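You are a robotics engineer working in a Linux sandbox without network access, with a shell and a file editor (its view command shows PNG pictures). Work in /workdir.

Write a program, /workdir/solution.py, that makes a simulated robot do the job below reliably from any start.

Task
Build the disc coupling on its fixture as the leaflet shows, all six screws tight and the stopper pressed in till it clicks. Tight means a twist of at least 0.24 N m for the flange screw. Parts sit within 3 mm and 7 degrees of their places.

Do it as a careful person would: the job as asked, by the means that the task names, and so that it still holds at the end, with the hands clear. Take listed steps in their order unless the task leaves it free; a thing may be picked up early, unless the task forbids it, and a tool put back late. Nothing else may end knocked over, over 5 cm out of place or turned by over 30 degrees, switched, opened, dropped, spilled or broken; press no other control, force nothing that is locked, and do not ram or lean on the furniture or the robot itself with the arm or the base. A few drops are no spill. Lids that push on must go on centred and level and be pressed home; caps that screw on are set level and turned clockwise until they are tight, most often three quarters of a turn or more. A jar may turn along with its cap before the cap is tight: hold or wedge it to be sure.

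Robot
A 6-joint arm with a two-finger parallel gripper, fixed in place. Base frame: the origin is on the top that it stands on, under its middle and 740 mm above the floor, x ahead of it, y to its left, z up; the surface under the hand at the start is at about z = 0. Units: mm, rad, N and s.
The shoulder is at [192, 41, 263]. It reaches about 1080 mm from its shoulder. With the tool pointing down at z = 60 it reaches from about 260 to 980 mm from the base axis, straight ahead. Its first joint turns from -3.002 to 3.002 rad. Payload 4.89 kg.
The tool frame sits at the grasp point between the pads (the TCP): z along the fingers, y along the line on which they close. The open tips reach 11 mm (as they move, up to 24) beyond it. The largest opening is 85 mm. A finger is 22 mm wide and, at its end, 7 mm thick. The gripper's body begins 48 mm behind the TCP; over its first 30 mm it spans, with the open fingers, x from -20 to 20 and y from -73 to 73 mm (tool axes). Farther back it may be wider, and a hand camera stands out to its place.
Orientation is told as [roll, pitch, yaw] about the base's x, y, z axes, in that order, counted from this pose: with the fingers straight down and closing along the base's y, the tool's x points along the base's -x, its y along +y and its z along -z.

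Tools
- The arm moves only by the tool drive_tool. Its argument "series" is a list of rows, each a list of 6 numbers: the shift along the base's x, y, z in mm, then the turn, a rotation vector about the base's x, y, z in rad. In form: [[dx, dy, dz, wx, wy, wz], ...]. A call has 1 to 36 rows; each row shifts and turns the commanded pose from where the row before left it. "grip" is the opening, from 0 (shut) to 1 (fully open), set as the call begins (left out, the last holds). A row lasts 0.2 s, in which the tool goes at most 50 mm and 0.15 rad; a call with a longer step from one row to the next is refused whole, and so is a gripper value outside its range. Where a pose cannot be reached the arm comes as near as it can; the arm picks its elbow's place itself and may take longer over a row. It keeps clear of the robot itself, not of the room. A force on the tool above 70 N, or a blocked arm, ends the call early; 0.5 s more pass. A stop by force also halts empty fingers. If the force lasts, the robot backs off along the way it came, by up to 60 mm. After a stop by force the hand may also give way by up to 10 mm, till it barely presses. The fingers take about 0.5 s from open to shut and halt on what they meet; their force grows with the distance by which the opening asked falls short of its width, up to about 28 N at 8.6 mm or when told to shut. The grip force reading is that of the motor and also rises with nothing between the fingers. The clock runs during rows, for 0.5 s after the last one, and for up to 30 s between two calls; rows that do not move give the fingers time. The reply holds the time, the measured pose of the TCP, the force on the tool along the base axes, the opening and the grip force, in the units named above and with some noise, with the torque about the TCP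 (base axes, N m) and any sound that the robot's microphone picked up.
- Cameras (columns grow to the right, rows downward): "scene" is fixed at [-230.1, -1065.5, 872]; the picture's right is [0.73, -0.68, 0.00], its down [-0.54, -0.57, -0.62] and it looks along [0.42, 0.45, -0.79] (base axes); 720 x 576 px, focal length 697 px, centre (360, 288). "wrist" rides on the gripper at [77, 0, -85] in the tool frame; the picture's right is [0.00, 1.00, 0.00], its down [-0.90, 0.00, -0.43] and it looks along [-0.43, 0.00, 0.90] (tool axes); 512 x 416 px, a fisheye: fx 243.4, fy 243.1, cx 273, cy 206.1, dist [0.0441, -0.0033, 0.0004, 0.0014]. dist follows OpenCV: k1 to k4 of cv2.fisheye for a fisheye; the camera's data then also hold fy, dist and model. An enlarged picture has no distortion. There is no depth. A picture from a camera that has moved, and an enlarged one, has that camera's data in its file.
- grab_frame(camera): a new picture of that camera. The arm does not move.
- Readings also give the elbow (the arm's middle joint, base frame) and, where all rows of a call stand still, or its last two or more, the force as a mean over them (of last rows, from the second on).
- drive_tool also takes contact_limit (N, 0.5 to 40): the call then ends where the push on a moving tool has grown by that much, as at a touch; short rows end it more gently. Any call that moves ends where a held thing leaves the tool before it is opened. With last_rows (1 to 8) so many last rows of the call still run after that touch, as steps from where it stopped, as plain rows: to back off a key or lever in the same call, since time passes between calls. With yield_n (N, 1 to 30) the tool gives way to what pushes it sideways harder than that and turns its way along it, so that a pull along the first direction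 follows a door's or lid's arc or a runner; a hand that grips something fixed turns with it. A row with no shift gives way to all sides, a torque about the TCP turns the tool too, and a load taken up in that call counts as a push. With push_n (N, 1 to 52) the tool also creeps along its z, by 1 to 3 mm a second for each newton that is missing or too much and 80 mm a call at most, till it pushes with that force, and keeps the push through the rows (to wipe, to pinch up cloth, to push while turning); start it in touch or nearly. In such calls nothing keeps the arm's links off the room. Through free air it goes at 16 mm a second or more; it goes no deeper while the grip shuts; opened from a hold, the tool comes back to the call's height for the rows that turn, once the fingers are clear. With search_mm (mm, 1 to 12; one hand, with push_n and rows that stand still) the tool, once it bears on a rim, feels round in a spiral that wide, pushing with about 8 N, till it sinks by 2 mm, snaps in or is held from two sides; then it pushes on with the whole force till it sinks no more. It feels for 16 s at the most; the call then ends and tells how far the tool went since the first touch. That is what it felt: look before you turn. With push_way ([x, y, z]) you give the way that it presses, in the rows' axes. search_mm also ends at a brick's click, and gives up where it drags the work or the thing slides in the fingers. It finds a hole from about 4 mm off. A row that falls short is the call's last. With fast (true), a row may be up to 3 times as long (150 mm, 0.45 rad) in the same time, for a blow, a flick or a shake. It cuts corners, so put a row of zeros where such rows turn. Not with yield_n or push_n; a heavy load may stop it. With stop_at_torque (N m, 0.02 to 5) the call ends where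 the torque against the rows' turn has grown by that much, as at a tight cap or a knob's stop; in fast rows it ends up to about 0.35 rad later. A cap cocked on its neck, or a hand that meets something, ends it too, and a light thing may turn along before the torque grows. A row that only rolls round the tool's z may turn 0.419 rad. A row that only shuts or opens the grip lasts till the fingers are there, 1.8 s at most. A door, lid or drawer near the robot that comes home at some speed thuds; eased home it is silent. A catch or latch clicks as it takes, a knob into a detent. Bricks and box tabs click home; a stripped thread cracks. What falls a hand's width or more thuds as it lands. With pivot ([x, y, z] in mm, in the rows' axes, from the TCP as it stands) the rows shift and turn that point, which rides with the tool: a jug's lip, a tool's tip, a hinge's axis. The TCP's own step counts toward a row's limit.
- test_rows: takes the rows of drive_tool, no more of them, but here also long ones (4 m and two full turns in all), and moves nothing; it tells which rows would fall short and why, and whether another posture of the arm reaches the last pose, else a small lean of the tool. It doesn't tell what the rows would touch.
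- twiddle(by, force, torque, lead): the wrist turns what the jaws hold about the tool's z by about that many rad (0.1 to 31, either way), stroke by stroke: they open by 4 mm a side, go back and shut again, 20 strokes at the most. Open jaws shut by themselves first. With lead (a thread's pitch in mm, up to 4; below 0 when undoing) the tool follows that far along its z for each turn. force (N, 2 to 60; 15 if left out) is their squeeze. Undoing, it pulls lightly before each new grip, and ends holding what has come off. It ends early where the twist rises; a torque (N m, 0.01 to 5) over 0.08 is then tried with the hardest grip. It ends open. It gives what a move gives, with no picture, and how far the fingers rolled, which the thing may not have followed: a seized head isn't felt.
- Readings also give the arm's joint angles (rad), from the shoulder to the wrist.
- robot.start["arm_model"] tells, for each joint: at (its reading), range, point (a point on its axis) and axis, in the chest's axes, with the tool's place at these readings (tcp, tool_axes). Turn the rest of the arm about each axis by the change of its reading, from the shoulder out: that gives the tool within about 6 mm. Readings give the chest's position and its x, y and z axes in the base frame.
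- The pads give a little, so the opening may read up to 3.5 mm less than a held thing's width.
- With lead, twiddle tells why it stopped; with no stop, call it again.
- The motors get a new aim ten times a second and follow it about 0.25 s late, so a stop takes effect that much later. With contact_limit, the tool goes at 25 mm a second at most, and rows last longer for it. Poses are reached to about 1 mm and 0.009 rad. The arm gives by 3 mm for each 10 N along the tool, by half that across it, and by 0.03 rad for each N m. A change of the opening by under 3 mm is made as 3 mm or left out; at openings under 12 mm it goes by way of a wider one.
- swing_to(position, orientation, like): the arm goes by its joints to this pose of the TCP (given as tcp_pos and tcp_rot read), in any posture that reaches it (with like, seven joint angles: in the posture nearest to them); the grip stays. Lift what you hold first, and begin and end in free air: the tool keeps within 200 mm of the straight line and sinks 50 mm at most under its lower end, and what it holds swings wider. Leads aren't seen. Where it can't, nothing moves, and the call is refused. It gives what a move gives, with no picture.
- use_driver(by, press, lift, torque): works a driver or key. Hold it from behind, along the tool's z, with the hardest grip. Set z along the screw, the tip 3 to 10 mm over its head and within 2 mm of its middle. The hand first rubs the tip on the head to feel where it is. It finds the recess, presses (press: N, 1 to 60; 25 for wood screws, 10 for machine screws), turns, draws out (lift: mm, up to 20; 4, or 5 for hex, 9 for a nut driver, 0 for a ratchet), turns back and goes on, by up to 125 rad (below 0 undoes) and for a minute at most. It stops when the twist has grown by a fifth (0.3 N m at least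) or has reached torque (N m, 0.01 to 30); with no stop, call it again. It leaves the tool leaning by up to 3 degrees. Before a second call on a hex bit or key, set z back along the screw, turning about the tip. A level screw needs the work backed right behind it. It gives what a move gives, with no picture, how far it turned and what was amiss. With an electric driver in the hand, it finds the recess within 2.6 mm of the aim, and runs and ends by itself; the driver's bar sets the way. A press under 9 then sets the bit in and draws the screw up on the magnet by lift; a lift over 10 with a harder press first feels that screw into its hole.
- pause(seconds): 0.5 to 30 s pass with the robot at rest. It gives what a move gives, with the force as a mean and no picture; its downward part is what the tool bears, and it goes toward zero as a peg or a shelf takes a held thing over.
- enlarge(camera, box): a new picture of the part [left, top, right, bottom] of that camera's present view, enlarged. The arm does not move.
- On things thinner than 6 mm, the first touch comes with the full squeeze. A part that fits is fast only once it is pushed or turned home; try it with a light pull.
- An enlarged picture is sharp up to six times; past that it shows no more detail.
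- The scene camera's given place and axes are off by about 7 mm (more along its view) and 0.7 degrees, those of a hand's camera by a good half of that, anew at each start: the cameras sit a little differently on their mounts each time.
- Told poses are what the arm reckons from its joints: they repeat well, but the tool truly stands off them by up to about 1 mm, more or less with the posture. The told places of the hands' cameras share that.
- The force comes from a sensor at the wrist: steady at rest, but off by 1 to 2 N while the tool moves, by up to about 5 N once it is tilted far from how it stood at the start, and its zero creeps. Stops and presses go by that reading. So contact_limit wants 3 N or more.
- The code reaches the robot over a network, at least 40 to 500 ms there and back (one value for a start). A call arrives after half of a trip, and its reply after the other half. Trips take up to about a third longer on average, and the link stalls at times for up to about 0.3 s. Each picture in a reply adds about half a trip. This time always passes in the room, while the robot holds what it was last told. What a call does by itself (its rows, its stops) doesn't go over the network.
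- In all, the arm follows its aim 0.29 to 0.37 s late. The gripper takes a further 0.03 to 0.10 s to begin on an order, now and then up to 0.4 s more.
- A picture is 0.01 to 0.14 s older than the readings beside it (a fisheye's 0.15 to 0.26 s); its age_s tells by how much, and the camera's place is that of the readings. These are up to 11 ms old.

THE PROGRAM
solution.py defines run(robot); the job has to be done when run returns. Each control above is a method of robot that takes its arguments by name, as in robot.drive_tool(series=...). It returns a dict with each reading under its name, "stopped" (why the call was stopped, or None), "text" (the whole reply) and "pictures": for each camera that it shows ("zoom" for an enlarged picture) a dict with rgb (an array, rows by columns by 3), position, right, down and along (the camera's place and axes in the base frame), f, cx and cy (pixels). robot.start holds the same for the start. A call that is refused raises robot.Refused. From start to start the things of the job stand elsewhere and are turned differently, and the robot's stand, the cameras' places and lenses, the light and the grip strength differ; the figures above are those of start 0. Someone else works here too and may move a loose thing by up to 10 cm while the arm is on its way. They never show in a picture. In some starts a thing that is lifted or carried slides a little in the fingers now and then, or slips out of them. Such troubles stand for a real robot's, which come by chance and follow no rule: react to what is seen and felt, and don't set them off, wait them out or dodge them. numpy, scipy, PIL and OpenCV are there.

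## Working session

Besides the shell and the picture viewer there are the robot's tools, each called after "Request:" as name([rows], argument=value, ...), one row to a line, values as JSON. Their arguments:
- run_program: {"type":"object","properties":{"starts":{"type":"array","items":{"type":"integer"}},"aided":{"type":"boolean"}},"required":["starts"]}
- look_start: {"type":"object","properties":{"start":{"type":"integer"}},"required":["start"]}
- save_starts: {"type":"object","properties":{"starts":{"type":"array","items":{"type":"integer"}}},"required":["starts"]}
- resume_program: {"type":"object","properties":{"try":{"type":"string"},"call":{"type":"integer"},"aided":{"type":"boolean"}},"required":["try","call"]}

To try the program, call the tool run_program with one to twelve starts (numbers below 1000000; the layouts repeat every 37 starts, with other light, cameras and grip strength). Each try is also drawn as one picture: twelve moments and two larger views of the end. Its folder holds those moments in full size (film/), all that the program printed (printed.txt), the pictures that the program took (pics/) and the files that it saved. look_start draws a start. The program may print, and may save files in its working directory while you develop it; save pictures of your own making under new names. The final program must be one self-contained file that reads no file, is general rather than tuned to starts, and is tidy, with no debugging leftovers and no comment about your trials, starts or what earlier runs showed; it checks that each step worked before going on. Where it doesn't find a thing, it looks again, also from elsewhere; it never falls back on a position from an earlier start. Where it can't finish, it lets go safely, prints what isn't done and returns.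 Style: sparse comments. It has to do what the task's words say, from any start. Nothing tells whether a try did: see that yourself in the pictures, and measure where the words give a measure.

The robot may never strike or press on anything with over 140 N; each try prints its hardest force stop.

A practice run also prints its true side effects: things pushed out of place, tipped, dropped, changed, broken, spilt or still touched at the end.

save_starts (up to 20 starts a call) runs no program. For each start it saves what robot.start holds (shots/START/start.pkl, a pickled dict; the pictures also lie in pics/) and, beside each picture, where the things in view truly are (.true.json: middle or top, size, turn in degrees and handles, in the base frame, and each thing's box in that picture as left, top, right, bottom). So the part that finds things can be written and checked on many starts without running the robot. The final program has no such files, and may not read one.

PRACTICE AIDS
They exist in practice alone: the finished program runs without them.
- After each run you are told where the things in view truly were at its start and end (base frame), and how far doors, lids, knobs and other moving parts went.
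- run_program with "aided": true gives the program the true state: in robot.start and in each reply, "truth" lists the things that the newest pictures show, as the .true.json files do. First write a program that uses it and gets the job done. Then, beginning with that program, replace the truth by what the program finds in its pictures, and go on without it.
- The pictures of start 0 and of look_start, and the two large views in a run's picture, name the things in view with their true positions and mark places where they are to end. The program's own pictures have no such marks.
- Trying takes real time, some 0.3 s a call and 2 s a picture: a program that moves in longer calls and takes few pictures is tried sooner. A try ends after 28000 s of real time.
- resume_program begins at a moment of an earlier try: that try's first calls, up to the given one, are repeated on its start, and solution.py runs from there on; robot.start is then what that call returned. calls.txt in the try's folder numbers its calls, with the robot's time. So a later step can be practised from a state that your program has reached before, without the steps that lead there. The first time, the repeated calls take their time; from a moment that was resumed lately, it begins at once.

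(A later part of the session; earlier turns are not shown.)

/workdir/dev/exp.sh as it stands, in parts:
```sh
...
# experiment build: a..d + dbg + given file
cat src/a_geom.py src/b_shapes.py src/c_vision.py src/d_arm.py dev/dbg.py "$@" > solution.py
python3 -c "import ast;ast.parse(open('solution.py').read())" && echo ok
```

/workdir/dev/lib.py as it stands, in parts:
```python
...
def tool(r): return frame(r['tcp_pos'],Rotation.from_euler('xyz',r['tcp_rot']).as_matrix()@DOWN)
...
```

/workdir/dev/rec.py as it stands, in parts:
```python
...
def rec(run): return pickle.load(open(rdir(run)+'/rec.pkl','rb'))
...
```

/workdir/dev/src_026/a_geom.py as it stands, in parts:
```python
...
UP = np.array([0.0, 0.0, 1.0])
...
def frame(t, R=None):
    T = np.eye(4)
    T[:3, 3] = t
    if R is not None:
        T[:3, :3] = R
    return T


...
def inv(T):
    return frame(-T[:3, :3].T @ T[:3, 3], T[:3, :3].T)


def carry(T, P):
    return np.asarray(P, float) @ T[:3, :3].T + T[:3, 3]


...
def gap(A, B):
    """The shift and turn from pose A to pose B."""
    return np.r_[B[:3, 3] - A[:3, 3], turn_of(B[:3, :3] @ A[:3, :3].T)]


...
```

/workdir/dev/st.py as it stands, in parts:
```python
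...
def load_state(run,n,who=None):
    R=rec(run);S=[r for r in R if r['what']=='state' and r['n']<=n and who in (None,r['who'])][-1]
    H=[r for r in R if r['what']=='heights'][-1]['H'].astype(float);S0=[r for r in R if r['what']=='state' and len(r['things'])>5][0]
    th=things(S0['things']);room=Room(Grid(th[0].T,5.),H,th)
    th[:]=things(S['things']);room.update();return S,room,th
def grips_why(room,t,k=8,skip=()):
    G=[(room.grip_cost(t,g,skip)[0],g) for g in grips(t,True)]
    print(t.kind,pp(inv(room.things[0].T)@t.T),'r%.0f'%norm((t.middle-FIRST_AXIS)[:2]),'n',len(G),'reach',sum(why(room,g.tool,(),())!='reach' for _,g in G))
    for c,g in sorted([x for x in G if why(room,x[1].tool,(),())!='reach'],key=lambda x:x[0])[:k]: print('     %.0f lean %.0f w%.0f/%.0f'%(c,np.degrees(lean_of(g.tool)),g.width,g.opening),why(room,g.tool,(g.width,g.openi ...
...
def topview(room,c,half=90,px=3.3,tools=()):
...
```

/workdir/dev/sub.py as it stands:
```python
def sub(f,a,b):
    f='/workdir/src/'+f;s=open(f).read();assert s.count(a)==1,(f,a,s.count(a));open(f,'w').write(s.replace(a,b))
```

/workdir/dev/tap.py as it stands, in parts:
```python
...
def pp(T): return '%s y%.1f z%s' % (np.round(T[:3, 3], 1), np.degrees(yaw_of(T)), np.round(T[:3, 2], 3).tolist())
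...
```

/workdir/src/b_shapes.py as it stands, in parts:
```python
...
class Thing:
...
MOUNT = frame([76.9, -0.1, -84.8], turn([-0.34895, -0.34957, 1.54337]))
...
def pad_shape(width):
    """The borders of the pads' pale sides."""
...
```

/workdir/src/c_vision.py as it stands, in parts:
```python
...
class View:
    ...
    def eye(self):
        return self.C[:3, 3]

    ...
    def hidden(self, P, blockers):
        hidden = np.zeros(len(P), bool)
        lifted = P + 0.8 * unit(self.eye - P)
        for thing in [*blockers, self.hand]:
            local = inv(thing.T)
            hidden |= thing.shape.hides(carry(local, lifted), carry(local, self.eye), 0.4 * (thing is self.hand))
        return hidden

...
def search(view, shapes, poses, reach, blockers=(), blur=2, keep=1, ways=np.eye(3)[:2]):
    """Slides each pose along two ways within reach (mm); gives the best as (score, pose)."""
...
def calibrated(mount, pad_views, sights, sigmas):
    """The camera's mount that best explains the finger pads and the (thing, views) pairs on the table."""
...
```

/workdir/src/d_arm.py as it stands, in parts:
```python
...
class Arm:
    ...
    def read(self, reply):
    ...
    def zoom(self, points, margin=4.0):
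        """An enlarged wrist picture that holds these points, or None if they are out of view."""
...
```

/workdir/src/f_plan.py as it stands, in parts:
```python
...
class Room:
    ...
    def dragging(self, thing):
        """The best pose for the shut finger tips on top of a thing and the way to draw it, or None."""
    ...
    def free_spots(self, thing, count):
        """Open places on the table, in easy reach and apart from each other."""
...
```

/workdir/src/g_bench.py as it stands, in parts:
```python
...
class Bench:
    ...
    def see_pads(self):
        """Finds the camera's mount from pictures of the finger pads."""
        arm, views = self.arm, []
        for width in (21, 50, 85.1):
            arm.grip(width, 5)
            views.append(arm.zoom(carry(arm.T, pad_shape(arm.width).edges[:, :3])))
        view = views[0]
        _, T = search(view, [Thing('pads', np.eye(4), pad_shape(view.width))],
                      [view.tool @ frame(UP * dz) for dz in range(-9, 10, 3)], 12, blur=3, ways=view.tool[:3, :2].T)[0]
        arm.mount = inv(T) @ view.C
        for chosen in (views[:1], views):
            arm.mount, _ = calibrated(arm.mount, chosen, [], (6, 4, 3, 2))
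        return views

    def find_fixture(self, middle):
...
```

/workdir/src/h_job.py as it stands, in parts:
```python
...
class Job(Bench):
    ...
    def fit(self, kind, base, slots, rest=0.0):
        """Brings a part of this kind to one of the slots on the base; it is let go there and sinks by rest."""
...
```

View /workdir/v/o.png

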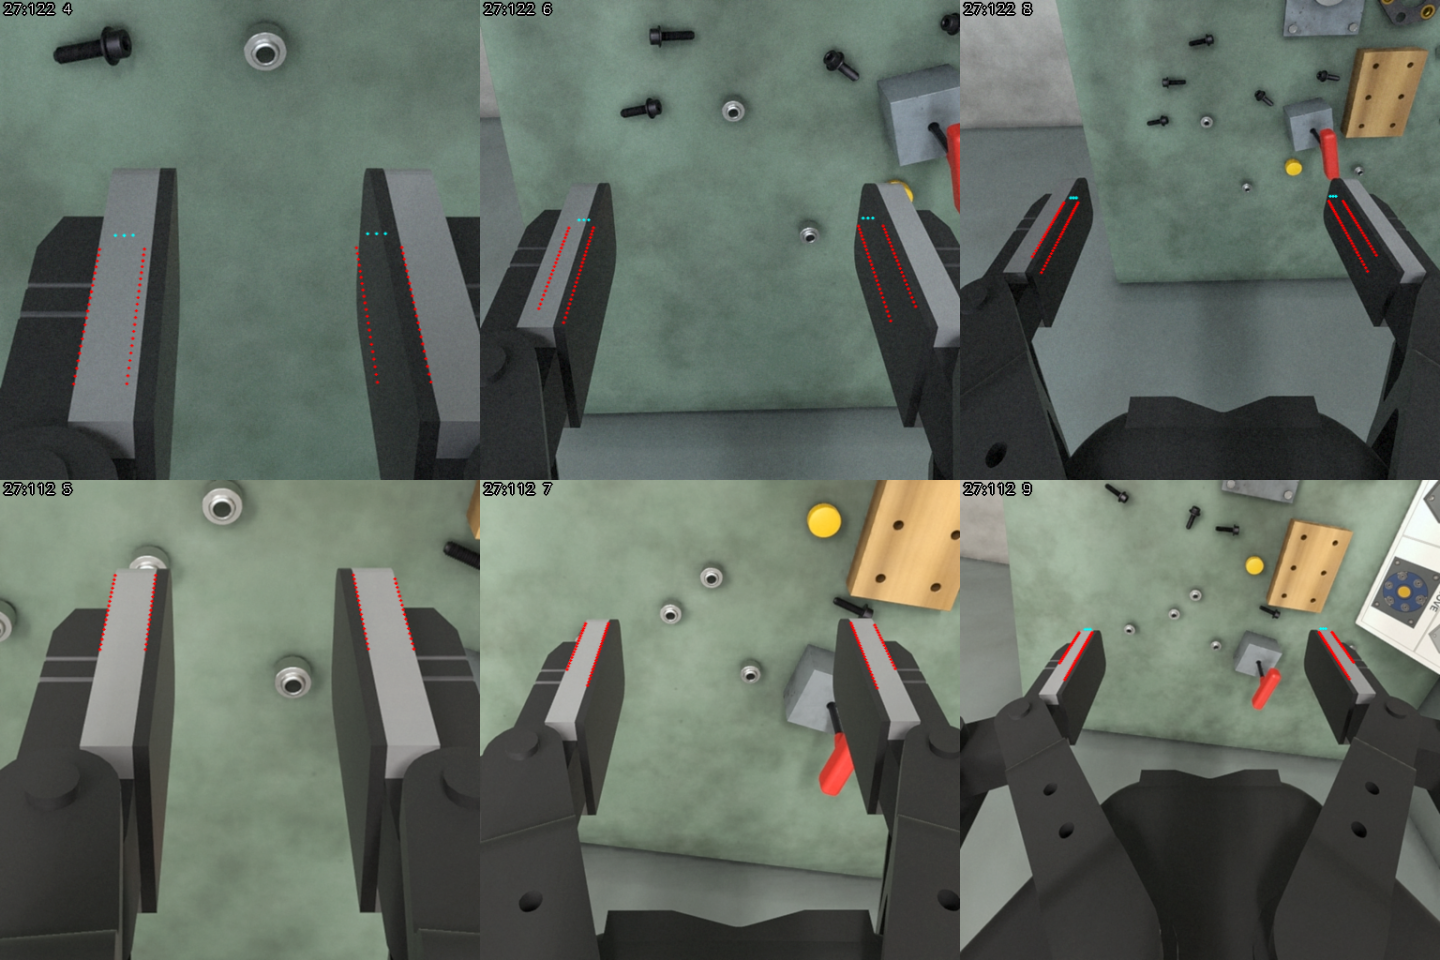

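```bash
cd /workdir/dev; python3 - <<'E'
from sub import sub
sub('c_vision.py','for thing in [*blockers, self.hand]:','for thing in filter(None, [*blockers, self.hand]):')
sub('g_bench.py','''            views.append(arm.zoom(carry(arm.T, pad_shape(arm.width).edges[:, :3])))
        view = views[0]
        _, T = search(view, [Thing('pads', np.eye(4), pad_shape(view.width))],
                      [view.tool @ frame(UP * dz) for dz in range(-9, 10, 3)], 12, blur=3, ways=view.tool[:3, :2].T)[0]
        arm.mount = inv(T) @ view.C
        for chosen in (views[:1], views):
            arm.mount, _ = calibrated(arm.mount, chosen, [], (6, 4, 3, 2))
        return views
''','''            views.append(arm.zoom(carry(arm.T, pad_shape(arm.width).edges[:, :3]), 12))
            views[-1].hand = None
        arm.mount = mount_from(views)
        return views
''')
s=open('/workdir/src/c_vision.py').read()
s+='''

def mount_from(views):
    """The camera's mount that best explains pictures of the finger pads."""
    starts = []
    for view in views[:2]:
        pads, poses = Thing('pads', np.eye(4), pad_shape(view.width)), [view.tool @ frame(UP * z) for z in range(-16, 17)]
        starts += [inv(T) @ view.C for _, T in search(view, [pads], poses, 17, (), 3, 6, view.tool[:3, :2].T)]
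    return max((calibrated(mount, views, [], (6, 4, 3, 2)) for mount in starts), key=lambda fit: fit[1])[0]
'''
open('/workdir/src/c_vision.py','w').write(s)
E
cat > t61.py <<'E'
from rec import *
for d in sorted(glob.glob('/workdir/runs/02[3-9]*/rec.pkl')):
    run=d.split('/')[3];R=rec(run);S=[r for r in R if r['what']=='state'][-1]
    V=[view(run,r['n'],MOUNT) for r in [r for r in R if r['what']=='pic'][:3]]
    for v in V: v.hand=None
    t=time.time();m=mount_from(V);m,s=calibrated(m,V,[],(2,));print(run,'%.2f'%s,gap(MOUNT,m)[:3].round(1),'vs final',gap(S['mount'],m)[:3].round(1),'%.1fs'%(time.time()-t))
E
python3 t61.py
```

```text
023_start55 0.96 [ 1.5 -0.  -1.4] vs final [ 0.  -0.2  0.4] 0.9s
023_start56 0.94 [-3.2 -4.5  0.2] vs final [-0.1 -0.1 -0.3] 0.8s
023_start57 0.96 [-1.7  1.4  5.2] vs final [-0.3  0.2 -0.5] 0.9s
023_start58 0.94 [ 0.4 -4.   3.4] vs final [-0.4 -0.   0.2] 0.8s
023_start59 0.98 [-2.   0.4 -2.1] vs final [-0.2 -0.   0.1] 0.8s
023_start61 0.98 [ 0.2  0.5 -0.7] vs final [-0.1 -0.1 -0.2] 0.9s
023_start62 0.95 [ 5.  -2.8 -3.4] vs final [-0.1 -0.4  0.3] 0.9s
023_start63 0.94 [ 2.3 -3.8 -6.5] vs final [-0.3 -0.2 -0.2] 0.9s
023_start68 0.99 [1.9 0.9 5.3] vs final [-0.1 -0.1 -0.1] 0.9s
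023_start69 0.92 [ 2.  -3.1  3.7] vs final [-0.4 -0.8  0.4] 0.9s
023_start70 0.95 [-0.7  1.2  0.6] vs final [ 0.2 -0.2  0.1] 0.9s
023_start71 0.96 [ 1.3 -4.7 -2.3] vs final [-0.2 -0.3  0.2] 0.9s
024_start37 0.97 [ 0.8  1.1 -0.4] vs final [-0.2  0.   0.1] 0.9s
024_start44 0.98 [ 1.5 -0.3 -0.9] vs final [-0.1  0.3  0.2] 0.9s
024_start50 0.96 [ 2.4  3.  -9.7] vs final [-0.  -0.3  0.4] 0.9s
024_start64 0.98 [ 0.7 -3.3 -4.8] vs final [-0.2 -0.1 -0.1] 0.9s
024_start83 0.96 [ 2.4  3.8 -2.4] vs final [-0.3 -0.4 -0.1] 0.9s
024_start94 0.98 [3.6 2.  0.7] vs final [-0.4 -0.2  0.5] 0.9s
025_start37 0.97 [ 0.8  1.1 -0.4] vs final [-0.3  0.   0.3] 0.9s
025_start44 0.98 [ 1.5 -0.3 -0.9] vs final [-0.1  0.3  0.2] 0.9s
025_start65 0.98 [ 3.4  0.7 -5.2] vs final [ 0.2  0.1 -4.1] 0.9s
025_start72 0.94 [-5.2  0.1  2.2] vs final [-0.2 -0.1  0.3] 0.9s
025_start73 0.97 [-0.2 -1.7 -3.7] vs final [-0.3  0.2 -0.3] 0.9s
025_start83 0.96 [ 2.5  3.8 -2.7] vs final [-0.3 -0.5 -0.4] 0.9s
026_start65 0.98 [ 3.4  0.7 -5.2] vs final [-0.9 -0.5 -0.5] 0.8s
026_start74 0.98 [-0.  -3.6  0.2] vs final [-0.2 -0.5  0.2] 0.8s
026_start75 0.96 [-3.7 -1.1  6.3] vs final [ 0.1 -0.1 -0.3] 0.9s
026_start77 0.95 [ 2.8 -1.3 -1.8] vs final [-0.1 -0.3  0.2] 0.9s
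026_start79 0.95 [-1.2  2.5  4.8] vs final [-0.2 -0.2 -0.2] 0.8s
026_start84 0.96 [ 1.6  3.4 -0. ] vs final [-0.3 -0.5  0. ] 0.9s
027_start112 0.98 [-1.2 -2.1 -7.5] vs final [-0.2 -0.   0.7] 0.9s
027_start113 0.97 [-0.4 -1.2  7.2] vs final [-0.1 -0.3 -0.1] 0.9s
027_start114 0.95 [-0.9 -3.  -2.8] vs final [-0.4 -0.7 -0.9] 0.9s
027_start115 0.97 [-1.3 -4.1 -3.8] vs final [-0.4 -0.1 -0.1] 0.9s
027_start116 0.97 [ 2.2  1.6 -3.7] vs final [-0.  -0.3  0.3] 0.9s
027_start117 0.96 [ 3.7 -7.3  1.3] vs final [-0.1  0.1 -0. ] 0.9s
027_start118 0.95 [-0.5  1.4 -3. ] vs final [0.3 0.1 0.6] 0.9s
027_start119 0.95 [ 0.7 -3.2  3. ] vs final [-0.4 -0.2  0.1] 0.9s
027_start121 0.96 [ 2.3 -1.4 -2.7] vs final [-0.6 -0.2 -0.9] 0.9s
027_start122 0.92 [-1.8 -4.  11.7] vs final [-10.2  -3.8   4. ] 0.9s
027_start123 0.98 [-0.1 -0.8 -5.2] vs final [-0.2 -0.3  0.1] 0.9s
027_start125 0.93 [ 0.7 -0.3 -3.1] vs final [0.1 0.2 0.5] 0.9s
```

```bash
cd /workdir/dev; python3 lg.py 27:114 545 580 | cut -c1-230
```

```text
(check_hold) screw 0.74 [0.04 -0.03 -0.03] [0.001 0.001 0] err[0.9 -0.4 -0.3] tilt0
< check_hold True hold [-7.3 -0.1 21.4] y171.2 z[-0.714 -0.012 -0.7]
(refit) thin hub 0.83 [-0.33 0.45 -0.26] [0 0 -0.003] err[-0.2 -1.2 -0.6] tilt0
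#547 t991 insert[2] [570.6 -283.1 117.9] j6 -2.10 F[1 0 -1] Tz0.04 w17.9
> lower [583.4 -267.3 82.4] y58.5 16.00
#548 t992 lower[3] [570.6 -282.9 112.5] j6 -2.09 F[1 1 -1.4] Tz-0.03 w17.9
#549 t996 lower[12 cl=6] [570.8 -283.1 91.9] j6 -2.09 F[1 0 -1.1] Tz0.04 w17.9
< lower -0.30
> stands_upright
(refit) screw 0.73 [0.1 0.14 0.08] [-0.003 -0.008 0] err[0.7 0 -0.4] tilt0
< stands_upright True
< insert True
#551 t998 grip[3 grip=0.34] [570.8 -283.1 91.9] j6 -2.09 F[1 1 -1.2] Tz0.03 w29.1
#552 t1000 rise[4] [570.8 -283.1 133.8] j6 -2.09 F[1 1 -1.2] Tz-0.02 w29.1
> confirm <screw [583.5 -267.1 82.2] y58.3 z[-0.005 0.002 1]> <thin hub [609.1 -243.6 57.7] y43.7> [583.8 -267.8 69.9] y58.7
(refit) thin hub 0.78 [0.83 1.57 0.09] [0 0 0.001] err[0.9 0 -0.2] tilt0
(refit) screw 0.67 [-0.39 0.92 -0.74] [-0.04 0.016 0] err[1.1 0.3 -0.4] tilt0
< confirm True
< persist <screw [584.7 -266.3 70] y58.8>
> persist  fitting a screw 14
> fetch screw [72]
> set_aside <screw [934.4 -312.5 8.6] y22.0 z[0.907 0.367 0.209]> [72]
> take <screw [934.4 -312.5 8.6] y22.0 z[0.907 0.367 0.209]> <grip lean6 w18/32 c1>
#555 t1035 go[17 grip=0.38] [933 -313 65.3] j6 -0.89 F[-1 1 -1.6] Tz-0.02 w32.5
(fit_part) screw 0.77 [-0.08 0.13 -0.04] [0 0 -0.001] err[0.5 -0.9 -0.5] tilt78
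#557 t1037 take[3] [933.2 -313.2 47.3] j6 -0.89 F[-1 1 -0.7] Tz-0.02 w32.5
#558 t1039 take[5 cl=5] [933.2 -313.4 27.7] j6 -0.89 F[-1 1 -1] Tz-0.04 w32.5
#559 t1040 grip[3 grip=0.00] [933.2 -313.4 27.6] j6 -0.89 F[-1 2 -1] Tz-0.04 w17.7
#560 t1042 rise[5] [932.7 -313 74] j6 -0.89 F[-1 1 -1.6] Tz-0.04 w17.7
< take None hold [0.8 0 19.1] y178.9 z[-0.995 -0.001 -0.098]
> set_down
#561 t1047 go[18] [565.2 -469.4 66.2] j6 0.65 F[-2 2 -0.4] Tz0.02 w17.7
> lower [565.2 -470.4 9.1] y-90.0 z[0 -0.978 0.209] 6 4
#562 t1049 lower[4] [565.2 -469.2 38.3] j6 0.65 F[-1 1 -1.3] Tz0.01 w17.7
#563 t1051 lower[7 cl=4] [565.1 -469.4 28.7] j6 0.65 F[-1 1 -1.2] Tz0.02 w17.7
< lower 0.51
#564 t1053 grip[3 grip=0.34] [565.1 -469.4 28.6] j6 0.65 F[-1 1 -1] Tz0.01 w29.1
#565 t1054 rise[4] [565.1 -469.3 70.3] j6 0.65 F[-2 1 -1.4] Tz0.0 w29.1
< set_down None
< set_aside True
< fetch False
> fetch screw [72]
> take <screw [565.2 -470.4 8.6] y-90.0 z[0 -0.978 0.209]> <grip lean52 w18/32 c14>
#566 t1058 go[10 grip=0.38] [565.4 -484.8 63] j6 0.31 F[0 3 3] Tz0.02 w32.5
(fit_part) screw 0.81 [0.01 1.18 0.01] [0 0 -0.009] err[0.3 0.2 -0.4] tilt78
#568 t1060 take[3] [565.3 -483.4 47.7] j6 0.32 F[1 2 1.6] Tz0.08 w32.5
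#569 t1062 take[6 cl=5] [565.3 -483.3 24.8] j6 0.32 F[0 2 1.8] Tz0.03 w32.5
#570 t1064 grip[3 grip=0.00] [565.2 -483.1 24.9] j6 0.32 F[0 2 1.6] Tz0.02 w17.7
#571 t1066 rise[5] [565.2 -483 71.2] j6 0.32 F[1 2 1.1] Tz0.09 w17.7
< take None hold [-4.2 0 21] y-179.8 z[-0.44 0.004 -0.898]
< fetch True
> check_hold
(check_hold) screw 0.66 [-0.11 0.08 0.02] [-0.02 -0.001 -0.005] err[-0.2 0.2 -0.2] tilt76
< check_hold True hold [-4.1 -0.1 21] y-179.8 z[-0.422 0 -0.906]
> insert <thin hub [609.9 -242 57.8] y43.8> [643.5 -251.8 80.3] y178.8 16.00 2.50
#573 t1072 go[23] [656 -251.8 123.9] j6 2.67 F[-2 3 1.4] Tz0.17 w17.7
> check_hold
(check_hold) screw 0.54 [-0.02 0.09 -0.01] [0.01 0.023 0] err[1.3 -0.8 -0.2] tilt9
(check_hold) screw 0.84 [-0.07 0.01 0.08] [0.01 0.017 -0.002] err[0 -0.8 0.6] tilt9
(check_hold) screw 0.84 [-0.02 0.01 0.04] [0.01 -0.028 -0.002] err[-0.1 -0.8 0.5] tilt9
(check_hold) screw 0.67 [0.06 0.06 -0.08] [0.012 0.008 -0.001] err[0.7 -0.8 0.3] tilt9
< check_hold True hold [-4.3 -0.1 20.4] y-179.8 z[-0.266 0.01 -0.964]
(refit) thin hub 0.89 [-1.22 -1.13 0.42] [0 0 -0.003] err[-0.3 -1.2 0.2] tilt0
< insert False
> set_down [72]
< set_down !! there is no place to put the screw down
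< persist !! there is no place to put the screw down
> set_down
< set_down !! there is no place to put the screw down
#576 t1105 _run_module_as_main>_run_code><module>>stand_clear [series=31 cl=5] [656.3 -251.9 105] j6 2.67 F[-1 2 2.3] Tz0.15 w17.7 STOP 7
#577 t1107 <module>>stand_clear>let_go>grip [series=3 grip=0.34] [656.2 -251.9 105] j6 2.67 F[-2 2 1.7] Tz0.14 w29.1
#578 t1109 <module>>stand_clear>let_go>rise [series=4] [656.3 -251.8 146.9] j6 2.67 F[-2 3 1.2] Tz0.16 w29.1
#579 t1110 _run_code><module>>stand_clear>rise [series=3] [656 -251.6 199.7] j6 2.67 F[-2 2 1.4] Tz0.14 w29.1
```

```bash
cd /workdir/dev; cat > t62.py <<'E'
from st import *
for d in sorted(glob.glob('/workdir/runs/02[4-9]*/rec.pkl')):
    run=d.split('/')[3]
    try: S,room,th=load_state(run,95,'fetch')
    except Exception as e: continue
    out=[]
    for k in ('thick hub','disc','key','screw'):
        t=[t for t in th if t.kind==k]
        if t: out.append((k,len(room.free_spots(t[0],3))))
    print(run,out)
E
python3 t62.py; python3 lg.py 27:123 690 750 -v 'take_stock|scan' | cut -c1-200; grep -n "slipped" ../runs/027_start123/log.txt | head
```

```text
024_start37 [('thick hub', 3), ('disc', 3), ('key', 3), ('screw', 3)]
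024_start44 [('thick hub', 3), ('disc', 3), ('key', 3), ('screw', 3)]
024_start50 [('thick hub', 3), ('disc', 3), ('key', 3), ('screw', 3)]
024_start64 [('thick hub', 1), ('disc', 2), ('key', 1), ('screw', 3)]
024_start83 [('thick hub', 2), ('disc', 2), ('key', 2), ('screw', 3)]
024_start94 [('thick hub', 2), ('disc', 2), ('key', 2), ('screw', 3)]
025_start37 [('thick hub', 3), ('disc', 3), ('key', 3), ('screw', 3)]
025_start44 [('thick hub', 3), ('disc', 3), ('key', 3), ('screw', 3)]
025_start72 [('thick hub', 3), ('disc', 3), ('key', 3), ('screw', 3)]
025_start73 [('thick hub', 3), ('disc', 3), ('key', 3), ('screw', 3)]
025_start83 [('thick hub', 2), ('disc', 2), ('key', 2), ('screw', 3)]
026_start65 [('thick hub', 3), ('disc', 3), ('key', 3), ('screw', 3)]
026_start74 [('thick hub', 3), ('disc', 3), ('key', 3), ('screw', 3)]
026_start75 [('thick hub', 2), ('disc', 3), ('key', 3), ('screw', 3)]
026_start77 [('thick hub', 3), ('disc', 3), ('key', 3), ('screw', 3)]
026_start79 [('thick hub', 1), ('disc', 1), ('key', 1), ('screw', 3)]
026_start84 [('thick hub', 1), ('disc', 1), ('key', 1), ('screw', 3)]
027_start112 [('thick hub', 1), ('disc', 1), ('key', 1), ('screw', 3)]
027_start113 [('thick hub', 3), ('disc', 3), ('key', 3), ('screw', 3)]
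027_start114 [('thick hub', 3), ('disc', 3), ('key', 3), ('screw', 3)]
027_start115 [('thick hub', 3), ('disc', 3), ('key', 3), ('screw', 3)]
027_start116 [('thick hub', 1), ('disc', 1), ('key', 1), ('screw', 3)]
027_start117 [('thick hub', 3), ('disc', 3), ('key', 3), ('screw', 3)]
027_start118 [('thick hub', 3), ('disc', 3), ('key', 3), ('screw', 3)]
027_start119 [('thick hub', 3), ('disc', 3), ('key', 3), ('screw', 3)]
027_start121 [('thick hub', 2), ('disc', 2), ('key', 2), ('screw', 3)]
027_start122 [('thick hub', 2), ('disc', 2), ('key', 2), ('screw', 3)]
027_start123 [('thick hub', 3), ('disc', 3), ('key', 3), ('screw', 3)]
027_start125 [('thick hub', 2), ('disc', 2), ('key', 2), ('screw', 3)]
#690 t1225 rise[2] [290 -802.7 124.7] j6 0.67 F[0 0 -0.9] Tz0.05 w16.0
> lower [288.7 -804.8 5] y60.0 16.01
#691 t1226 lower[3] [289.2 -803.3 124.6] j6 0.67 F[0 0 -0.6] Tz0.06 w16.0
#692 t1228 lower[12 cl=6] [289.2 -803.5 121.7] j6 0.67 F[-1 0 0.6] Tz0.08 w16.0 STOP 5
< lower 16.71
#693 t1230 rise[2] [289.4 -803.5 124.7] j6 0.67 F[0 1 -0.6] Tz0.07 w16.0
> lower [290.2 -802.2 5] y60.0 15.71
#694 t1231 lower[3] [290.6 -801.7 124.5] j6 0.68 F[-1 1 -0.6] Tz0.09 w16.0
#695 t1233 lower[12 cl=6] [290.7 -801.9 121.8] j6 0.68 F[-1 0 0.7] Tz0.07 w16.0 STOP 5
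< lower 16.81
#696 t1234 rise[2] [290.6 -801.8 124.6] j6 0.68 F[0 1 -1.1] Tz0.06 w16.0
> lower [290.6 -804.2 5] y60.0 15.81
#697 t1236 lower[3] [290.6 -803 124.1] j6 0.67 F[0 0 -1.3] Tz0.05 w16.0
#698 t1238 lower[12 cl=6] [290.8 -803.1 121.9] j6 0.67 F[-1 1 0.3] Tz0.1 w16.0 STOP 6
< lower 16.91
#699 t1239 rise[2] [290.8 -803.1 124.6] j6 0.67 F[0 1 -1.1] Tz0.08 w16.0
> lower [288.2 -802.8 5] y60.0 15.91
#700 t1240 lower[3] [288.3 -801.8 125] j6 0.67 F[0 1 -0.8] Tz0.07 w16.0
#701 t1242 lower[12 cl=6] [288.8 -801.9 121.7] j6 0.67 F[0 0 0.8] Tz0.04 w16.0 STOP 5
< lower 16.71
#702 t1244 rise[2] [288.6 -802 124.9] j6 0.67 F[0 1 -1] Tz0.07 w16.0
> lower [288 -805.9 5] y60.0 15.71
#703 t1245 lower[3] [288.5 -805 124.7] j6 0.67 F[0 0 -0.3] Tz0.03 w16.0
#704 t1247 lower[12 cl=6] [288.6 -805 121.8] j6 0.67 F[0 0 0.8] Tz0.02 w16.0 STOP 5
< lower 16.81
#705 t1248 rise[2] [288.7 -805.1 124.7] j6 0.67 F[0 1 -0.4] Tz0.08 w16.0
> lower [290.8 -801.1 5] y60.0 15.81
#706 t1250 lower[3] [291 -800.1 124.3] j6 0.68 F[-1 1 -0.4] Tz0.11 w16.0
#707 t1251 lower[12 cl=6] [291.2 -800 121.8] j6 0.68 F[0 0 0.9] Tz0.07 w16.0 STOP 6
< lower 16.81
#708 t1253 rise[4] [291.5 -800.7 133.5] j6 0.68 F[0 0 -0.4] Tz-0.01 w16.0
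#709 t1256 go[7] [286.5 -808.7 132.8] j6 0.66 F[0 0 -0.7] Tz0.03 w16.0
> check_hold
key_fit 0.83
< check_hold True hold [46.1 0 88.3] y0.0 z[-0.463 0 -0.886]
(fit_part) rack 0.97 [0.06 -0.02 0] [0 0 0]
#712 t1258 insert[2] [289.2 -803 133.2] j6 0.67 F[0 0 -0.1] Tz0.08 w16.0
> lower [289.5 -803.5 5] y60.0 18.30
#713 t1259 lower[3] [289.3 -803 126.9] j6 0.67 F[0 0 -0.8] Tz0.06 w16.0
#714 t1261 lower[13 cl=6] [289.2 -803.5 121.7] j6 0.67 F[-1 0 0.6] Tz0.08 w16.0 STOP 6
< lower 17.16
#715 t1262 rise[2] [289.2 -803.3 124.7] j6 0.67 F[0 0 -0.6] Tz0.01 w16.0
> lower [288.7 -804.8 5] y60.0 16.16
#716 t1264 lower[3] [289.2 -804.7 124.5] j6 0.68 F[0 0 -1.1] Tz0.06 w16.0
#717 t1266 lower[12 cl=6] [289.3 -804.9 121.8] j6 0.68 F[0 0 1.2] Tz0.06 w16.0 STOP 5
< lower 17.26
#718 t1267 rise[2] [289 -804.9 124.5] j6 0.67 F[0 0 -0.7] Tz0.05 w16.0
> lower [290.2 -802.2 5] y60.0 16.26
#719 t1268 lower[3] [290.5 -802.3 124.9] j6 0.67 F[0 0 -1.1] Tz0.03 w16.0
#720 t1270 lower[12 cl=6] [290.4 -802.5 121.9] j6 0.67 F[0 0 1] Tz0.05 w16.0 STOP 5
< lower 17.36
#721 t1272 rise[2] [290.3 -802.7 124.7] j6 0.67 F[0 1 -0.9] Tz0.03 w16.0
> lower [290.7 -804.2 5] y60.0 16.36
#722 t1273 lower[3] [291.3 -803.3 124.6] j6 0.67 F[0 1 -0.7] Tz0.02 w16.0
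#723 t1275 lower[12 cl=6] [291.2 -803.5 121.8] j6 0.67 F[0 0 0.5] Tz0.06 w16.0 STOP 5
< lower 17.26
#724 t1276 rise[2] [291 -803.4 124.7] j6 0.67 F[0 0 -1.6] Tz0.05 w16.0
> lower [288.3 -802.8 5] y60.0 16.26
#725 t1278 lower[3] [288.3 -803.2 124.5] j6 0.68 F[0 0 -0.8] Tz0.04 w16.0
#726 t1279 lower[12 cl=6] [288.5 -803.6 121.9] j6 0.68 F[1 0 0.9] Tz0.01 w16.0 STOP 5
< lower 17.36
#727 t1281 rise[2] [288 -803.6 124.8] j6 0.68 F[0 0 -1] Tz0.04 w16.0
> lower [288.1 -805.9 5] y60.0 16.36
#728 t1282 lower[3] [288.2 -805.4 124.6] j6 0.67 F[0 0 -1] Tz0.01 w16.0
#729 t1284 lower[12 cl=6] [288 -805.3 121.6] j6 0.67 F[0 0 1.2] Tz0.07 w16.0 STOP 5
< lower 17.06
#730 t1285 rise[2] [288.1 -805.6 124.7] j6 0.67 F[0 0 -0.9] Tz0.02 w16.0
> lower [290.9 -801.1 5] y60.0 16.06
#731 t1287 lower[3] [291.3 -801.2 124.4] j6 0.67 F[0 0 -0.5] Tz0.04 w16.0
#732 t1289 lower[12 cl=6] [291.1 -801.2 121.8] j6 0.67 F[0 0 1.1] Tz0.04 w16.0 STOP 5
< lower 17.26
#733 t1290 rise[4] [291 -801.1 132.7] j6 0.67 F[0 0 -1] Tz0.01 w16.0
#734 t1293 go[7] [285.5 -810.3 132.3] j6 0.66 F[0 0 -1.3] Tz0.04 w16.0
> check_hold
key_fit 0.88
< check_hold True hold [48.9 0 85.9] y0.0 z[-0.465 -0.001 -0.885]
(fit_part) rack 0.97 [0.16 0.03 -0.05] [0 0 0]
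#737 t1295 insert[2] [287.8 -806.6 133.4] j6 0.67 F[0 0 -0.3] Tz0.07 w16.0
> lower [289.6 -803.5 4.9] y60.0 18.30
#738 t1296 lower[3] [287.8 -806.2 125.9] j6 0.67 F[0 0 -0.7] Tz0.04 w16.0
#739 t1298 lower[13 cl=6] [288 -806.6 121.9] j6 0.67 F[0 0 1.2] Tz0.05 w16.0 STOP 6
< lower 18.19
#740 t1300 rise[2] [288 -806.5 124.4] j6 0.67 F[0 0 -1] Tz0.01 w16.0
> lower [288.9 -804.8 4.9] y60.0 17.19
#741 t1301 lower[3] [287.3 -807.4 125.3] j6 0.67 F[0 0 -0.9] Tz0.02 w16.0
#742 t1305 lower[13 cl=6] [287 -807.6 103.9] j6 0.67 F[-1 1 3.4] Tz0.08 w16.0
< lower 0.19
< insert True
#743 t1306 grip[3 grip=0.32] [286.9 -807.6 102] j6 0.67 F[0 1 0.7] Tz0.07 w27.2
#744 t1308 rise[5] [287 -807.6 157.1] j6 0.67 F[1 0 -0.5] Tz-0.03 w27.2
(fit_part) rack 0.97 [-0.07 0.09 0.07] [0 0 0]
key_fit 0.94 [289.6 -803.9 5.7] y60.1 z[-0.001 0.002 1]
< move_key None
< persist True
< stow_key None
< fetch False
< persist !! fitting a bush failed
#747 t1310 _run_code><module>>stand_clear>rise [series=2] [286.7 -807.3 199.7] j6 0.67 F[1 1 -1.4] Tz0.01 w27.2
964:  < insert !! the bush slipped from the fingers
```

```bash
cd /workdir/dev; sed -n '940,$p' ../runs/027_start123/log.txt | grep -E "^  [<>] |found" | grep -vE "lower|> check_hold" | cut -c1-170 | head -130
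```

```text
  < confirm True
  < persist <bush [ 174.7 -649.4   44.6] y-77.1 z[-0.0, 0.0, 1.0]>
  > persist  fitting a bush 14
  > fetch bush [24]
  > take <bush [ 107.5 -970.1   -0. ] y0.0 z[0.0, -0.0, 1.0]> <grip lean19 w19/34 c3>
  < take None hold [-4.2 -0.  31.1] y-61.4 z[0.335, 0.0, -0.942]
  < fetch True
  < check_hold True hold [-4.3 -0.  31. ] y-61.4 z[0.342, 0.0, -0.94]
  > insert <disc [ 209.6 -650.7   35.7] y57.9 z[-0.0, 0.0, 1.0]> [ 226.  -681.7   44.7] y177.9 z[-0.0, 0.0, 1.0] 3.00 1.60
  < insert !! the bush slipped from the fingers
  > look_about [ 120.1 -929.4  109.8]
    found bush 0.82 [ 314.5 -884.    -0. ] y-0.0 z[-0.0, -0.0, 1.0] err[ 0.5  0.  -0. ] tilt180
  < look_about None
  > fetch bush [24]
  > set_aside <bush [ 314.5 -884.    -0. ] y-0.0 z[-0.0, -0.0, 1.0]> [24]
  < set_aside False
  > drag <bush [ 314.5 -884.    -0. ] y-0.0 z[-0.0, -0.0, 1.0]>
  < drag False
  > set_aside <screw [ 396.1 -867.4    8.5] y-104.8 z[-0.249, -0.945, 0.209]> [0]
  > take <screw [ 396.1 -867.4    8.5] y-104.8 z[-0.249, -0.945, 0.209]> <grip lean9 w18/32 c4>
  < take None hold [-0.4  0.  20.3] y48.3 z[0.995, 0.007, -0.1]
  > set_down 
  < set_down None
  < set_aside True
  < fetch False
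  > fetch bush [24]
  > set_aside <bush [ 314.5 -884.    -0. ] y-0.0 z[-0.0, -0.0, 1.0]> [24]
  < set_aside False
  > drag <bush [ 314.5 -884.    -0. ] y-0.0 z[-0.0, -0.0, 1.0]>
  < drag False
  < fetch !! the hand cannot get at the bush
  > look_about [ 314.47 -883.97    7.99]
  < look_about None
  > fetch bush [24]
  > set_aside <bush [ 314.5 -884.    -0. ] y-0.0 z[-0.0, -0.0, 1.0]> [24]
  < set_aside False
  > drag <bush [ 314.5 -884.    -0. ] y-0.0 z[-0.0, -0.0, 1.0]>
  < drag False
  < fetch !! the hand cannot get at the bush
  > look_about [ 314.47 -883.97    7.99]
  < look_about None
  > fetch bush [24]
  > stow_key holder
  > persist  putting the key away
  > move_key True
  > take <key [ 288.5 -804.3    5.4] y119.7 z[0.086, -0.052, 0.995]> <grip lean21 w16/34 c8>
  < take None hold [43.2 -0.  84.8] y-0.1 z[-0.433, 0.001, -0.902]
  < check_hold True hold [41.8 -0.4 85.8] y0.0 z[-0.43, 0.002, -0.903]
  > insert <holder [ 318.8 -943.3    0.1] y59.5 z[-0.0, 0.0, 1.0]> [ 318.8 -943.3    5. ] y73.4 z[0.0, 0.0, 1.0] 36.50 4.00
  < check_hold True hold [41.8 -0.3 85.8] y0.1 z[-0.431, 0.003, -0.902]
  < insert True
  < move_key None
  < persist True
  < stow_key None
  < fetch False
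  > fetch bush [24]
  > stow_key rack
  > persist  putting the key away
  > move_key False
  > take <key [ 318.8 -943.4    5.2] y73.4 z[0.0, 0.002, 1.0]> <grip lean26 w16/34 c8>
  < take None hold [42.8 -0.  84.6] y0.1 z[-0.434, -0.002, -0.901]
  < check_hold True hold [42.2 -0.1 84.9] y0.1 z[-0.434, 0.001, -0.901]
  > insert <rack [ 312.9 -804.1    0.6] y-0.4 z[-0.001, 0.0, 1.0]> [ 337.2 -756.3    5. ] y90.0 z[0.0, 0.0, 1.0] 18.30 4.00
  < check_hold True hold [42.2 -0.1 85. ] y0.0 z[-0.434, 0.0, -0.901]
  < insert True
  < move_key None
  < persist True
  < stow_key None
  < fetch False
  > fetch bush [24]
  > stow_key holder
  > persist  putting the key away
  > move_key True
  > take <key [ 337.4 -756.4    5.7] y89.4 z[-0.002, 0.002, 1.0]> <grip lean26 w16/34 c8>
  < take None hold [43.6 -0.  84.6] y0.0 z[-0.441, 0.002, -0.897]
  < check_hold True hold [42.4 -0.1 85.6] y0.0 z[-0.439, 0.0, -0.898]
  > insert <holder [ 318.9 -943.5    0.1] y59.5 z[-0.0, 0.0, 1.0]> [ 318.8 -943.5    5. ] y73.4 z[0.0, 0.0, 1.0] 36.50 4.00
  < check_hold True hold [42.3 -0.1 85.8] y0.1 z[-0.438, 0.001, -0.899]
  < insert True
  < move_key None
  < persist True
  < stow_key None
  < fetch False
  > fetch bush [24]
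  > stow_key rack
  > persist  putting the key away
  > move_key False
  > take <key [ 319.  -943.2    5.1] y73.3 z[0.0, 0.002, 1.0]> <grip lean26 w16/34 c8>
  < take None hold [43. -0. 85.] y-0.2 z[-0.434, 0.004, -0.901]
  < check_hold True hold [42.5  0.1 85.3] y0.1 z[-0.434, -0.001, -0.901]
  > insert <rack [ 313.  -803.8    0.7] y-0.4 z[-0.001, 0.001, 1.0]> [ 289.  -803.6    5. ] y60.0 z[0.0, 0.0, 1.0] 18.30 4.00
  < check_hold True hold [42.5  0.1 85.3] y0.0 z[-0.434, -0.001, -0.901]
  < insert True
  < move_key None
  < persist True
  < stow_key None
  < fetch False
  > fetch bush [24]
  > stow_key holder
  > persist  putting the key away
  > move_key True
  > take <key [ 289.3 -803.8    5.5] y59.7 z[0.0, 0.003, 1.0]> <grip lean26 w16/34 c8>
  < take None hold [43.  -0.  84.3] y0.1 z[-0.435, -0.001, -0.9]
  < check_hold True hold [42.2  0.2 85.2] y0.0 z[-0.433, -0.002, -0.901]
  > insert <holder [ 318.5 -943.4    0.1] y59.5 z[-0.0, 0.001, 1.0]> [ 318.5 -943.4    5. ] y66.5 z[0.0, 0.0, 1.0] 36.50 4.00
  < check_hold True hold [42.3  0.2 85.2] y0.0 z[-0.433, -0.002, -0.902]
  < insert True
  < move_key None
  < persist True
  < stow_key None
  < fetch False
  > fetch bush [24]
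  > stow_key rack
  > persist  putting the key away
  > move_key False
  > take <key [ 318.7 -942.8    5.4] y66.4 z[-0.002, -0.05, 0.999]> <grip lean30 w16/34 c10>
  < take None hold [52.9 -0.  78.8] y-0.2 z[-0.535, -0.005, -0.845]
  < check_hold True hold [51.4  0.1 79.5] y0.0 z[-0.532, -0.001, -0.847]
  > insert <rack [ 312.9 -803.9    0.8] y-0.4 z[-0.001, 0.001, 1.0]> [ 288.9 -803.7    5. ] y60.0 z[0.0, 0.0, 1.0] 18.30 4.00
  < check_hold True hold [51.3  0.1 79.5] y0.0 z[-0.531, -0.001, -0.848]
  < insert True
  < move_key None
  < persist True
  < stow_key None
  < fetch False
  > fetch bush [24]
  > stow_key holder
  > persist  putting the key away
  > move_key True
  > take <key [ 289.4 -803.     5.3] y59.6 z[-0.024, -0.136, 0.99]> <grip lean19 w16/34 c7>
```

```bash
cd /workdir/dev; cat > t63.py <<'E'
from st import *
for n in (520,560,600):
    S,room,th=load_state('27:123',n,'fetch')
    b=[t for i,t in enumerate(th) if t.kind=='bush' and i not in S['built']]
    if len(b)!=1: continue
    b=b[0];key=[t for t in th if t.kind=='key'][0];print(n,pp(key.T))
    grips_why(room,b,4);print(' no key');grips_why(room,b,4,(key,))
    print('drag',room.dragging(b))
cv2.imwrite('/workdir/v/o.png',topview(room,b.middle,120,2.5))
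E
python3 t63.py
```

```text
520 [ 288.51 -804.32    5.42] yaw119.7 z[ 0.086 -0.052  0.995]
bush [-104.2   234.32    0.15] yaw180.0 z[ 0. -0.  1.] r920 n 912 reach 411
     231 lean 53 w19/28 {'rack1': '-12.9@[-8. 28. 15.]', 'key18': '-0.6@[ 20.  54. -64.]'}
     235 lean 49 w19/34 {'rack1': '-12.2@[-11.  24.  13.]'}
     241 lean 49 w19/25 {'rack1': '-12.6@[-8. 26. 15.]'}
     251 lean 44 w19/28 {'rack1': '-12.2@[-11.  21.  13.]', 'holder2': '-1.1@[ 11. -21.  24.]'}
 no key
bush [-104.2   234.32    0.15] yaw180.0 z[ 0. -0.  1.] r920 n 912 reach 411
     140 lean 10 w19/34 {'rack1': '-3.4@[11. 24.  9.]'}
     144 lean 19 w19/34 {'rack1': '-3.7@[11. 24.  9.]'}
     146 lean 10 w19/25 {'rack1': '-3.2@[11. 19. 10.]'}
     150 lean 19 w19/25 {'rack1': '-3.4@[11. 19. 10.]'}
drag None
560 [ 337.41 -756.35    5.71] yaw89.4 z[-0.002  0.002  1.   ]
bush [-104.2   234.32    0.15] yaw180.0 z[ 0. -0.  1.] r920 n 912 reach 411
     169 lean 10 w19/34 {'rack1': '-7.0@[-11.  24.  13.]'}
     174 lean 10 w19/34 {'rack1': '-7.2@[11. 24. 13.]'}
     175 lean 10 w19/25 {'rack1': '-7.0@[-11.  19.  10.]'}
     176 lean 19 w19/34 {'rack1': '-7.0@[11. 24.  9.]'}
 no key
bush [-104.2   234.32    0.15] yaw180.0 z[ 0. -0.  1.] r920 n 912 reach 411
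     135 lean 10 w19/34 {'rack1': '-2.9@[11. 24.  9.]'}
     141 lean 10 w19/25 {'rack1': '-2.7@[11. 19. 10.]'}
     145 lean 19 w19/34 {'rack1': '-3.2@[11. 24.  9.]'}
     151 lean 19 w19/25 {'rack1': '-3.2@[11. 19.  5.]'}
drag None
600 [ 318.67 -942.79    5.38] yaw66.4 z[-0.002 -0.05   0.999]
bush [-104.2   234.32    0.15] yaw180.0 z[ 0. -0.  1.] r920 n 912 reach 411
     150 lean 19 w19/34 {'rack1': '-3.1@[11. 24.  9.]'}
     155 lean 29 w19/34 {'rack1': '-3.9@[11. 24.  4.]'}
     156 lean 19 w19/25 {'rack1': '-3.2@[11. 19.  5.]'}
     161 lean 29 w19/25 {'rack1': '-4.2@[11. 19.  5.]'}
 no key
bush [-104.2   234.32    0.15] yaw180.0 z[ 0. -0.  1.] r920 n 912 reach 411
     135 lean 10 w19/34 {'rack1': '-2.8@[11. 24.  9.]'}
     141 lean 10 w19/25 {'rack1': '-2.6@[11. 19. 10.]'}
     145 lean 19 w19/34 {'rack1': '-3.1@[11. 24.  9.]'}
     151 lean 19 w19/25 {'rack1': '-3.2@[11. 19.  5.]'}
drag None
```

```bash
cd /workdir/runs; grep -c "< drag True" 02[4-7]*/log.txt | grep -v ':0'; grep -h "slipped" 02[4-7]*/printed.txt | sort | uniq -c; cd ../dev; sed -n '/fitting a stopper 14/,$p' ../runs/027_start117/log.txt | grep -vE "scan|take_stock" | cut -c1-190 | head -70
```

```text
024_start50/log.txt:1
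      1 clearing the fixture: the screw slipped from the fingers
      7 fitting a bush: the bush slipped from the fingers
      1 fitting a disc: the disc slipped from the fingers
     11 fitting a screw: the screw slipped from the fingers
      1 fitting a stopper: the stopper slipped from the fingers
      4 fitting a thick hub: the thick hub slipped from the fingers
      1 fitting a thin hub: the thin hub slipped from the fingers
      7 tightening a screw: the key slipped from the fingers
  > persist  fitting a stopper 14
  > fetch stopper [24]
  > take <stopper [  14.3 -606.4    8.6] y-16.9 z[0.873, -0.265, 0.409]> <grip lean58 w26/42 c16>
#805 t1427 fit>fetch>take>go [series=20 grip=0.49] [42.4, -615.1, 64.5] j6 -0.94 F[-1.17, -0.76, -0.16] T[0.08, -0.04, -0.08] w42.4 g0 cpu1.7 dt2.1 
#806 fit>fetch>take>look pic cpu0.0
    fitted(fit_part) stopper score 0.38 moved [ 1.27 -2.68  0.27] [-0.014, -0.07, 0.213] err[-1.5  0.2  4.1] tilt0
  < take !! the stopper is not where it was
  < fetch !! the stopper is not where it was
  > look_about [  22.14 -608.83   12.29]
    found stopper 0.68 [ 277.4 -712.7    0. ] y0.0 z[-0.0, -0.0, 1.0] err[ 252.4 -102.7    0. ] tilt0
  < look_about None
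  > fetch stopper [24]
  > set_aside <stopper [ 277.4 -712.7    0. ] y0.0 z[-0.0, -0.0, 1.0]> [24]
  < set_aside False
  > drag <stopper [ 277.4 -712.7    0. ] y0.0 z[-0.0, -0.0, 1.0]>
  < drag False
  < fetch !! the hand cannot get at the stopper
  > look_about [ 277.36 -712.69    9.  ]
    found stopper 0.39 [  14.7 -610.     8.6] y-0.6 z[0.913, -0.009, 0.409] err[-2.1 -0.1  3.3] tilt0
  < look_about None
  > fetch stopper [24]
  > take <stopper [  14.7 -610.     8.6] y-0.6 z[0.913, -0.009, 0.409]> <grip lean58 w26/42 c16>
#821 t1447 fit>fetch>take>go [series=14 grip=0.49] [44.1, -610.4, 64.9] j6 -1.38 F[-1.61, -0.96, 0.59] T[0.12, -0.09, -0.11] w42.4 g0 cpu2.4 dt3.4 
#822 fit>fetch>take>look pic cpu0.0
    fitted(fit_part) stopper score 0.43 moved [-0.37 -0.17  0.16] [-0.0, -0.059, 0.036] err[-2.7 -0.   3.9] tilt0
  < take !! there is no room for the fingers at the stopper
  < fetch !! there is no room for the fingers at the stopper
  > fetch stopper [24]
  > take <stopper [  25.3 -610.1    0.1] y0.0 z[-0.0, 0.0, 1.0]> <grip lean0 w26/42 c0>
#823 t1451 fit>fetch>take>go [series=11 grip=0.49] [26.3, -610.6, 71.9] j6 -1.32 F[0.63, -1.63, -0.68] T[0.24, 0.07, 0.04] w42.4 g0 cpu1.0 dt1.5 
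#824 fit>fetch>take>look pic cpu0.0
    fitted(fit_part) stopper score 0.86 moved [-0.07  0.12  0.  ] [0.0, 0.0, 0.0] err[0.3 0.  0.1] tilt0
#825 t1453 fit>fetch>take [series=3] [24.9, -609.9, 45.0] j6 -1.33 F[-0.67, -1.05, -0.29] T[0.13, -0.1, 0.07] w42.4 g0 cpu0.4 dt0.7 
#826 t1454 fit>fetch>take [series=4 contact_limit=5] [24.8, -609.8, 32.9] j6 -1.33 F[-0.2, -0.9, -0.2] T[0.14, 0.01, 0.07] w42.4 g0 cpu0.0 dt0.7 
#827 t1456 fit>fetch>take>grip [series=3 grip=0.00] [24.8, -609.8, 33.0] j6 -1.33 F[-0.25, -0.95, -0.2] T[0.15, 0.01, 0.07] w26.0 g22 cpu0.0 dt1.0 
#828 t1458 fit>fetch>take>rise [series=5] [25.0, -609.9, 79.3] j6 -1.33 F[-0.3, -1.7, -0.7] T[0.26, 0.0, 0.03] w26.0 g22 cpu0.0 dt1.3 
  < take None hold [-0.6 -0.  32.9] y150.1 z[0.003, -0.002, -1.0]
  < fetch True
  > check_hold 
#829 fit>check_hold pic cpu0.0
    refine(check_hold) stopper score 0.70 moved [-0.02  0.04 -0.12] [0.006, 0.011, 0.0] err[-0.   0.3  0.1] tilt0
  < check_hold True hold [-0.6  0.  33. ] y150.1 z[-0.01, -0.001, -1.0]
  > insert <thin hub [ 210.1 -501.2   57.9] y118.9 z[0.0, -0.0, 1.0]> [ 210.1 -501.2   81.9] y13.9 z[0.0, -0.0, 1.0] 8.00 6.50
#830 t1461 fit>insert>go [series=12] [209.3, -500.5, 133.3] j6 -1.27 F[-0.42, -1.37, -0.01] T[0.19, -0.03, 0.06] w26.0 g22 cpu0.1 dt2.7 
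  > check_hold 
#831 fit>insert>check_hold pic cpu0.0
    refine(check_hold) stopper score 0.75 moved [-0.04  0.02 -0.08] [0.002, 0.004, -0.0] err[ 0.6  0.6 -0.1] tilt1
  < check_hold True hold [-0.5  0.  33.1] y150.1 z[-0.014, -0.002, -1.0]
#832 fit>insert>refit pic cpu0.1
    refine(refit) thin hub score 0.80 moved [-0.11  0.47 -0.02] [-0.0, -0.0, -0.017] err[-0.   0.3 -0.1] tilt0
#833 t1462 fit>insert [series=2] [209.3, -500.5, 133.2] j6 -1.25 F[-0.1, -0.8, 0.5] T[0.13, 0.01, 0.05] w26.0 g22 cpu0.1 dt0.9 
  > lower [ 210.  -500.7   81.9] y12.9 z[0.0, -0.0, 1.0] 8.00
#834 t1464 fit>insert>lower [series=3] [209.4, -500.6, 126.7] j6 -1.25 F[-0.21, -0.93, -0.41] T[0.16, -0.01, 0.08] w26.0 g22 cpu0.0 dt0.9 
#835 t1466 fit>insert>lower [series=8 contact_limit=6] [209.0, -500.4, 116.1] j6 -1.25 F[-0.5, -0.1, 1.0] T[0.01, -0.03, 0.06] w26.0 g22 cpu0.0 dt4.1 stopped in row 8: the force on the tool 
  < lower 1.19
  < insert True
#836 t1467 fit>let_go>grip [series=3 grip=0.43] [209.0, -500.5, 116.1] j6 -1.25 F[-0.56, -0.22, 0.16] T[0.03, -0.08, 0.05] w37.6 g0 cpu0.0 dt1.7 
#837 t1469 fit>let_go>rise [series=4] [209.0, -500.4, 157.8] j6 -1.25 F[0.0, -1.0, -0.6] T[0.15, 0.02, 0.03] w37.6 g0 cpu0.0 dt0.8 
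  > confirm <stopper [ 209.9 -500.7   83. ] y12.9 z[-0.0, -0.0, 1.0]> <thin hub [ 210.1 -501.2   57.9] y118.9 z[0.0, -0.0, 1.0]> [ 210.1 -501.2   83. ] y13.9 z[0.0, -0.0, 1.0]
#838 fit>confirm>refit pic cpu0.0
    refine(refit) thin hub score 0.86 moved [-0.13  0.54  0.  ] [-0.0, 0.0, -0.025] err[-0.   0.3 -0.1] tilt0
#839 fit>confirm>refit pic cpu0.1
    refine(refit) stopper score 0.89 moved [-0.38  0.4   0.8 ] [-0.001, 0.002, 0.0] err[-0.4  0.8  0.9] tilt0
  < confirm True
  < persist <stopper [ 210.  -500.7   83. ] y12.5 z[0.0, -0.0, 1.0]>
  > persist  pressing the stopper in 3
  > press <stopper [ 210.  -500.7   83. ] y12.5 z[0.0, -0.0, 1.0]> [ 209.96 -500.65   81.87]
#840 t1470 press>go [series=3 grip=0.00] [210.3, -500.7, 139.6] j6 -1.24 F[-0.48, -0.6, -0.13] T[0.04, -0.05, 0.06] w0.0 g18 cpu0.1 dt0.8 
#841 t1474 press [series=13 contact_limit=4] [210.1, -501.0, 125.1] j6 -1.24 F[-0.1, -1.0, 1.1] T[0.15, 0.06, 0.06] w0.0 g12 cpu0.0 dt4.1 stopped in row 13: the force on the tool changed by 
#842 t1477 press [series=12 push_n=20] [210.5, -501.1, 123.6] j6 -1.24 F[1.11, 2.33, 17.97] T[0.16, -0.03, 0.06] w0.0 g12 cpu0.0 dt9.0 heard: snap
```

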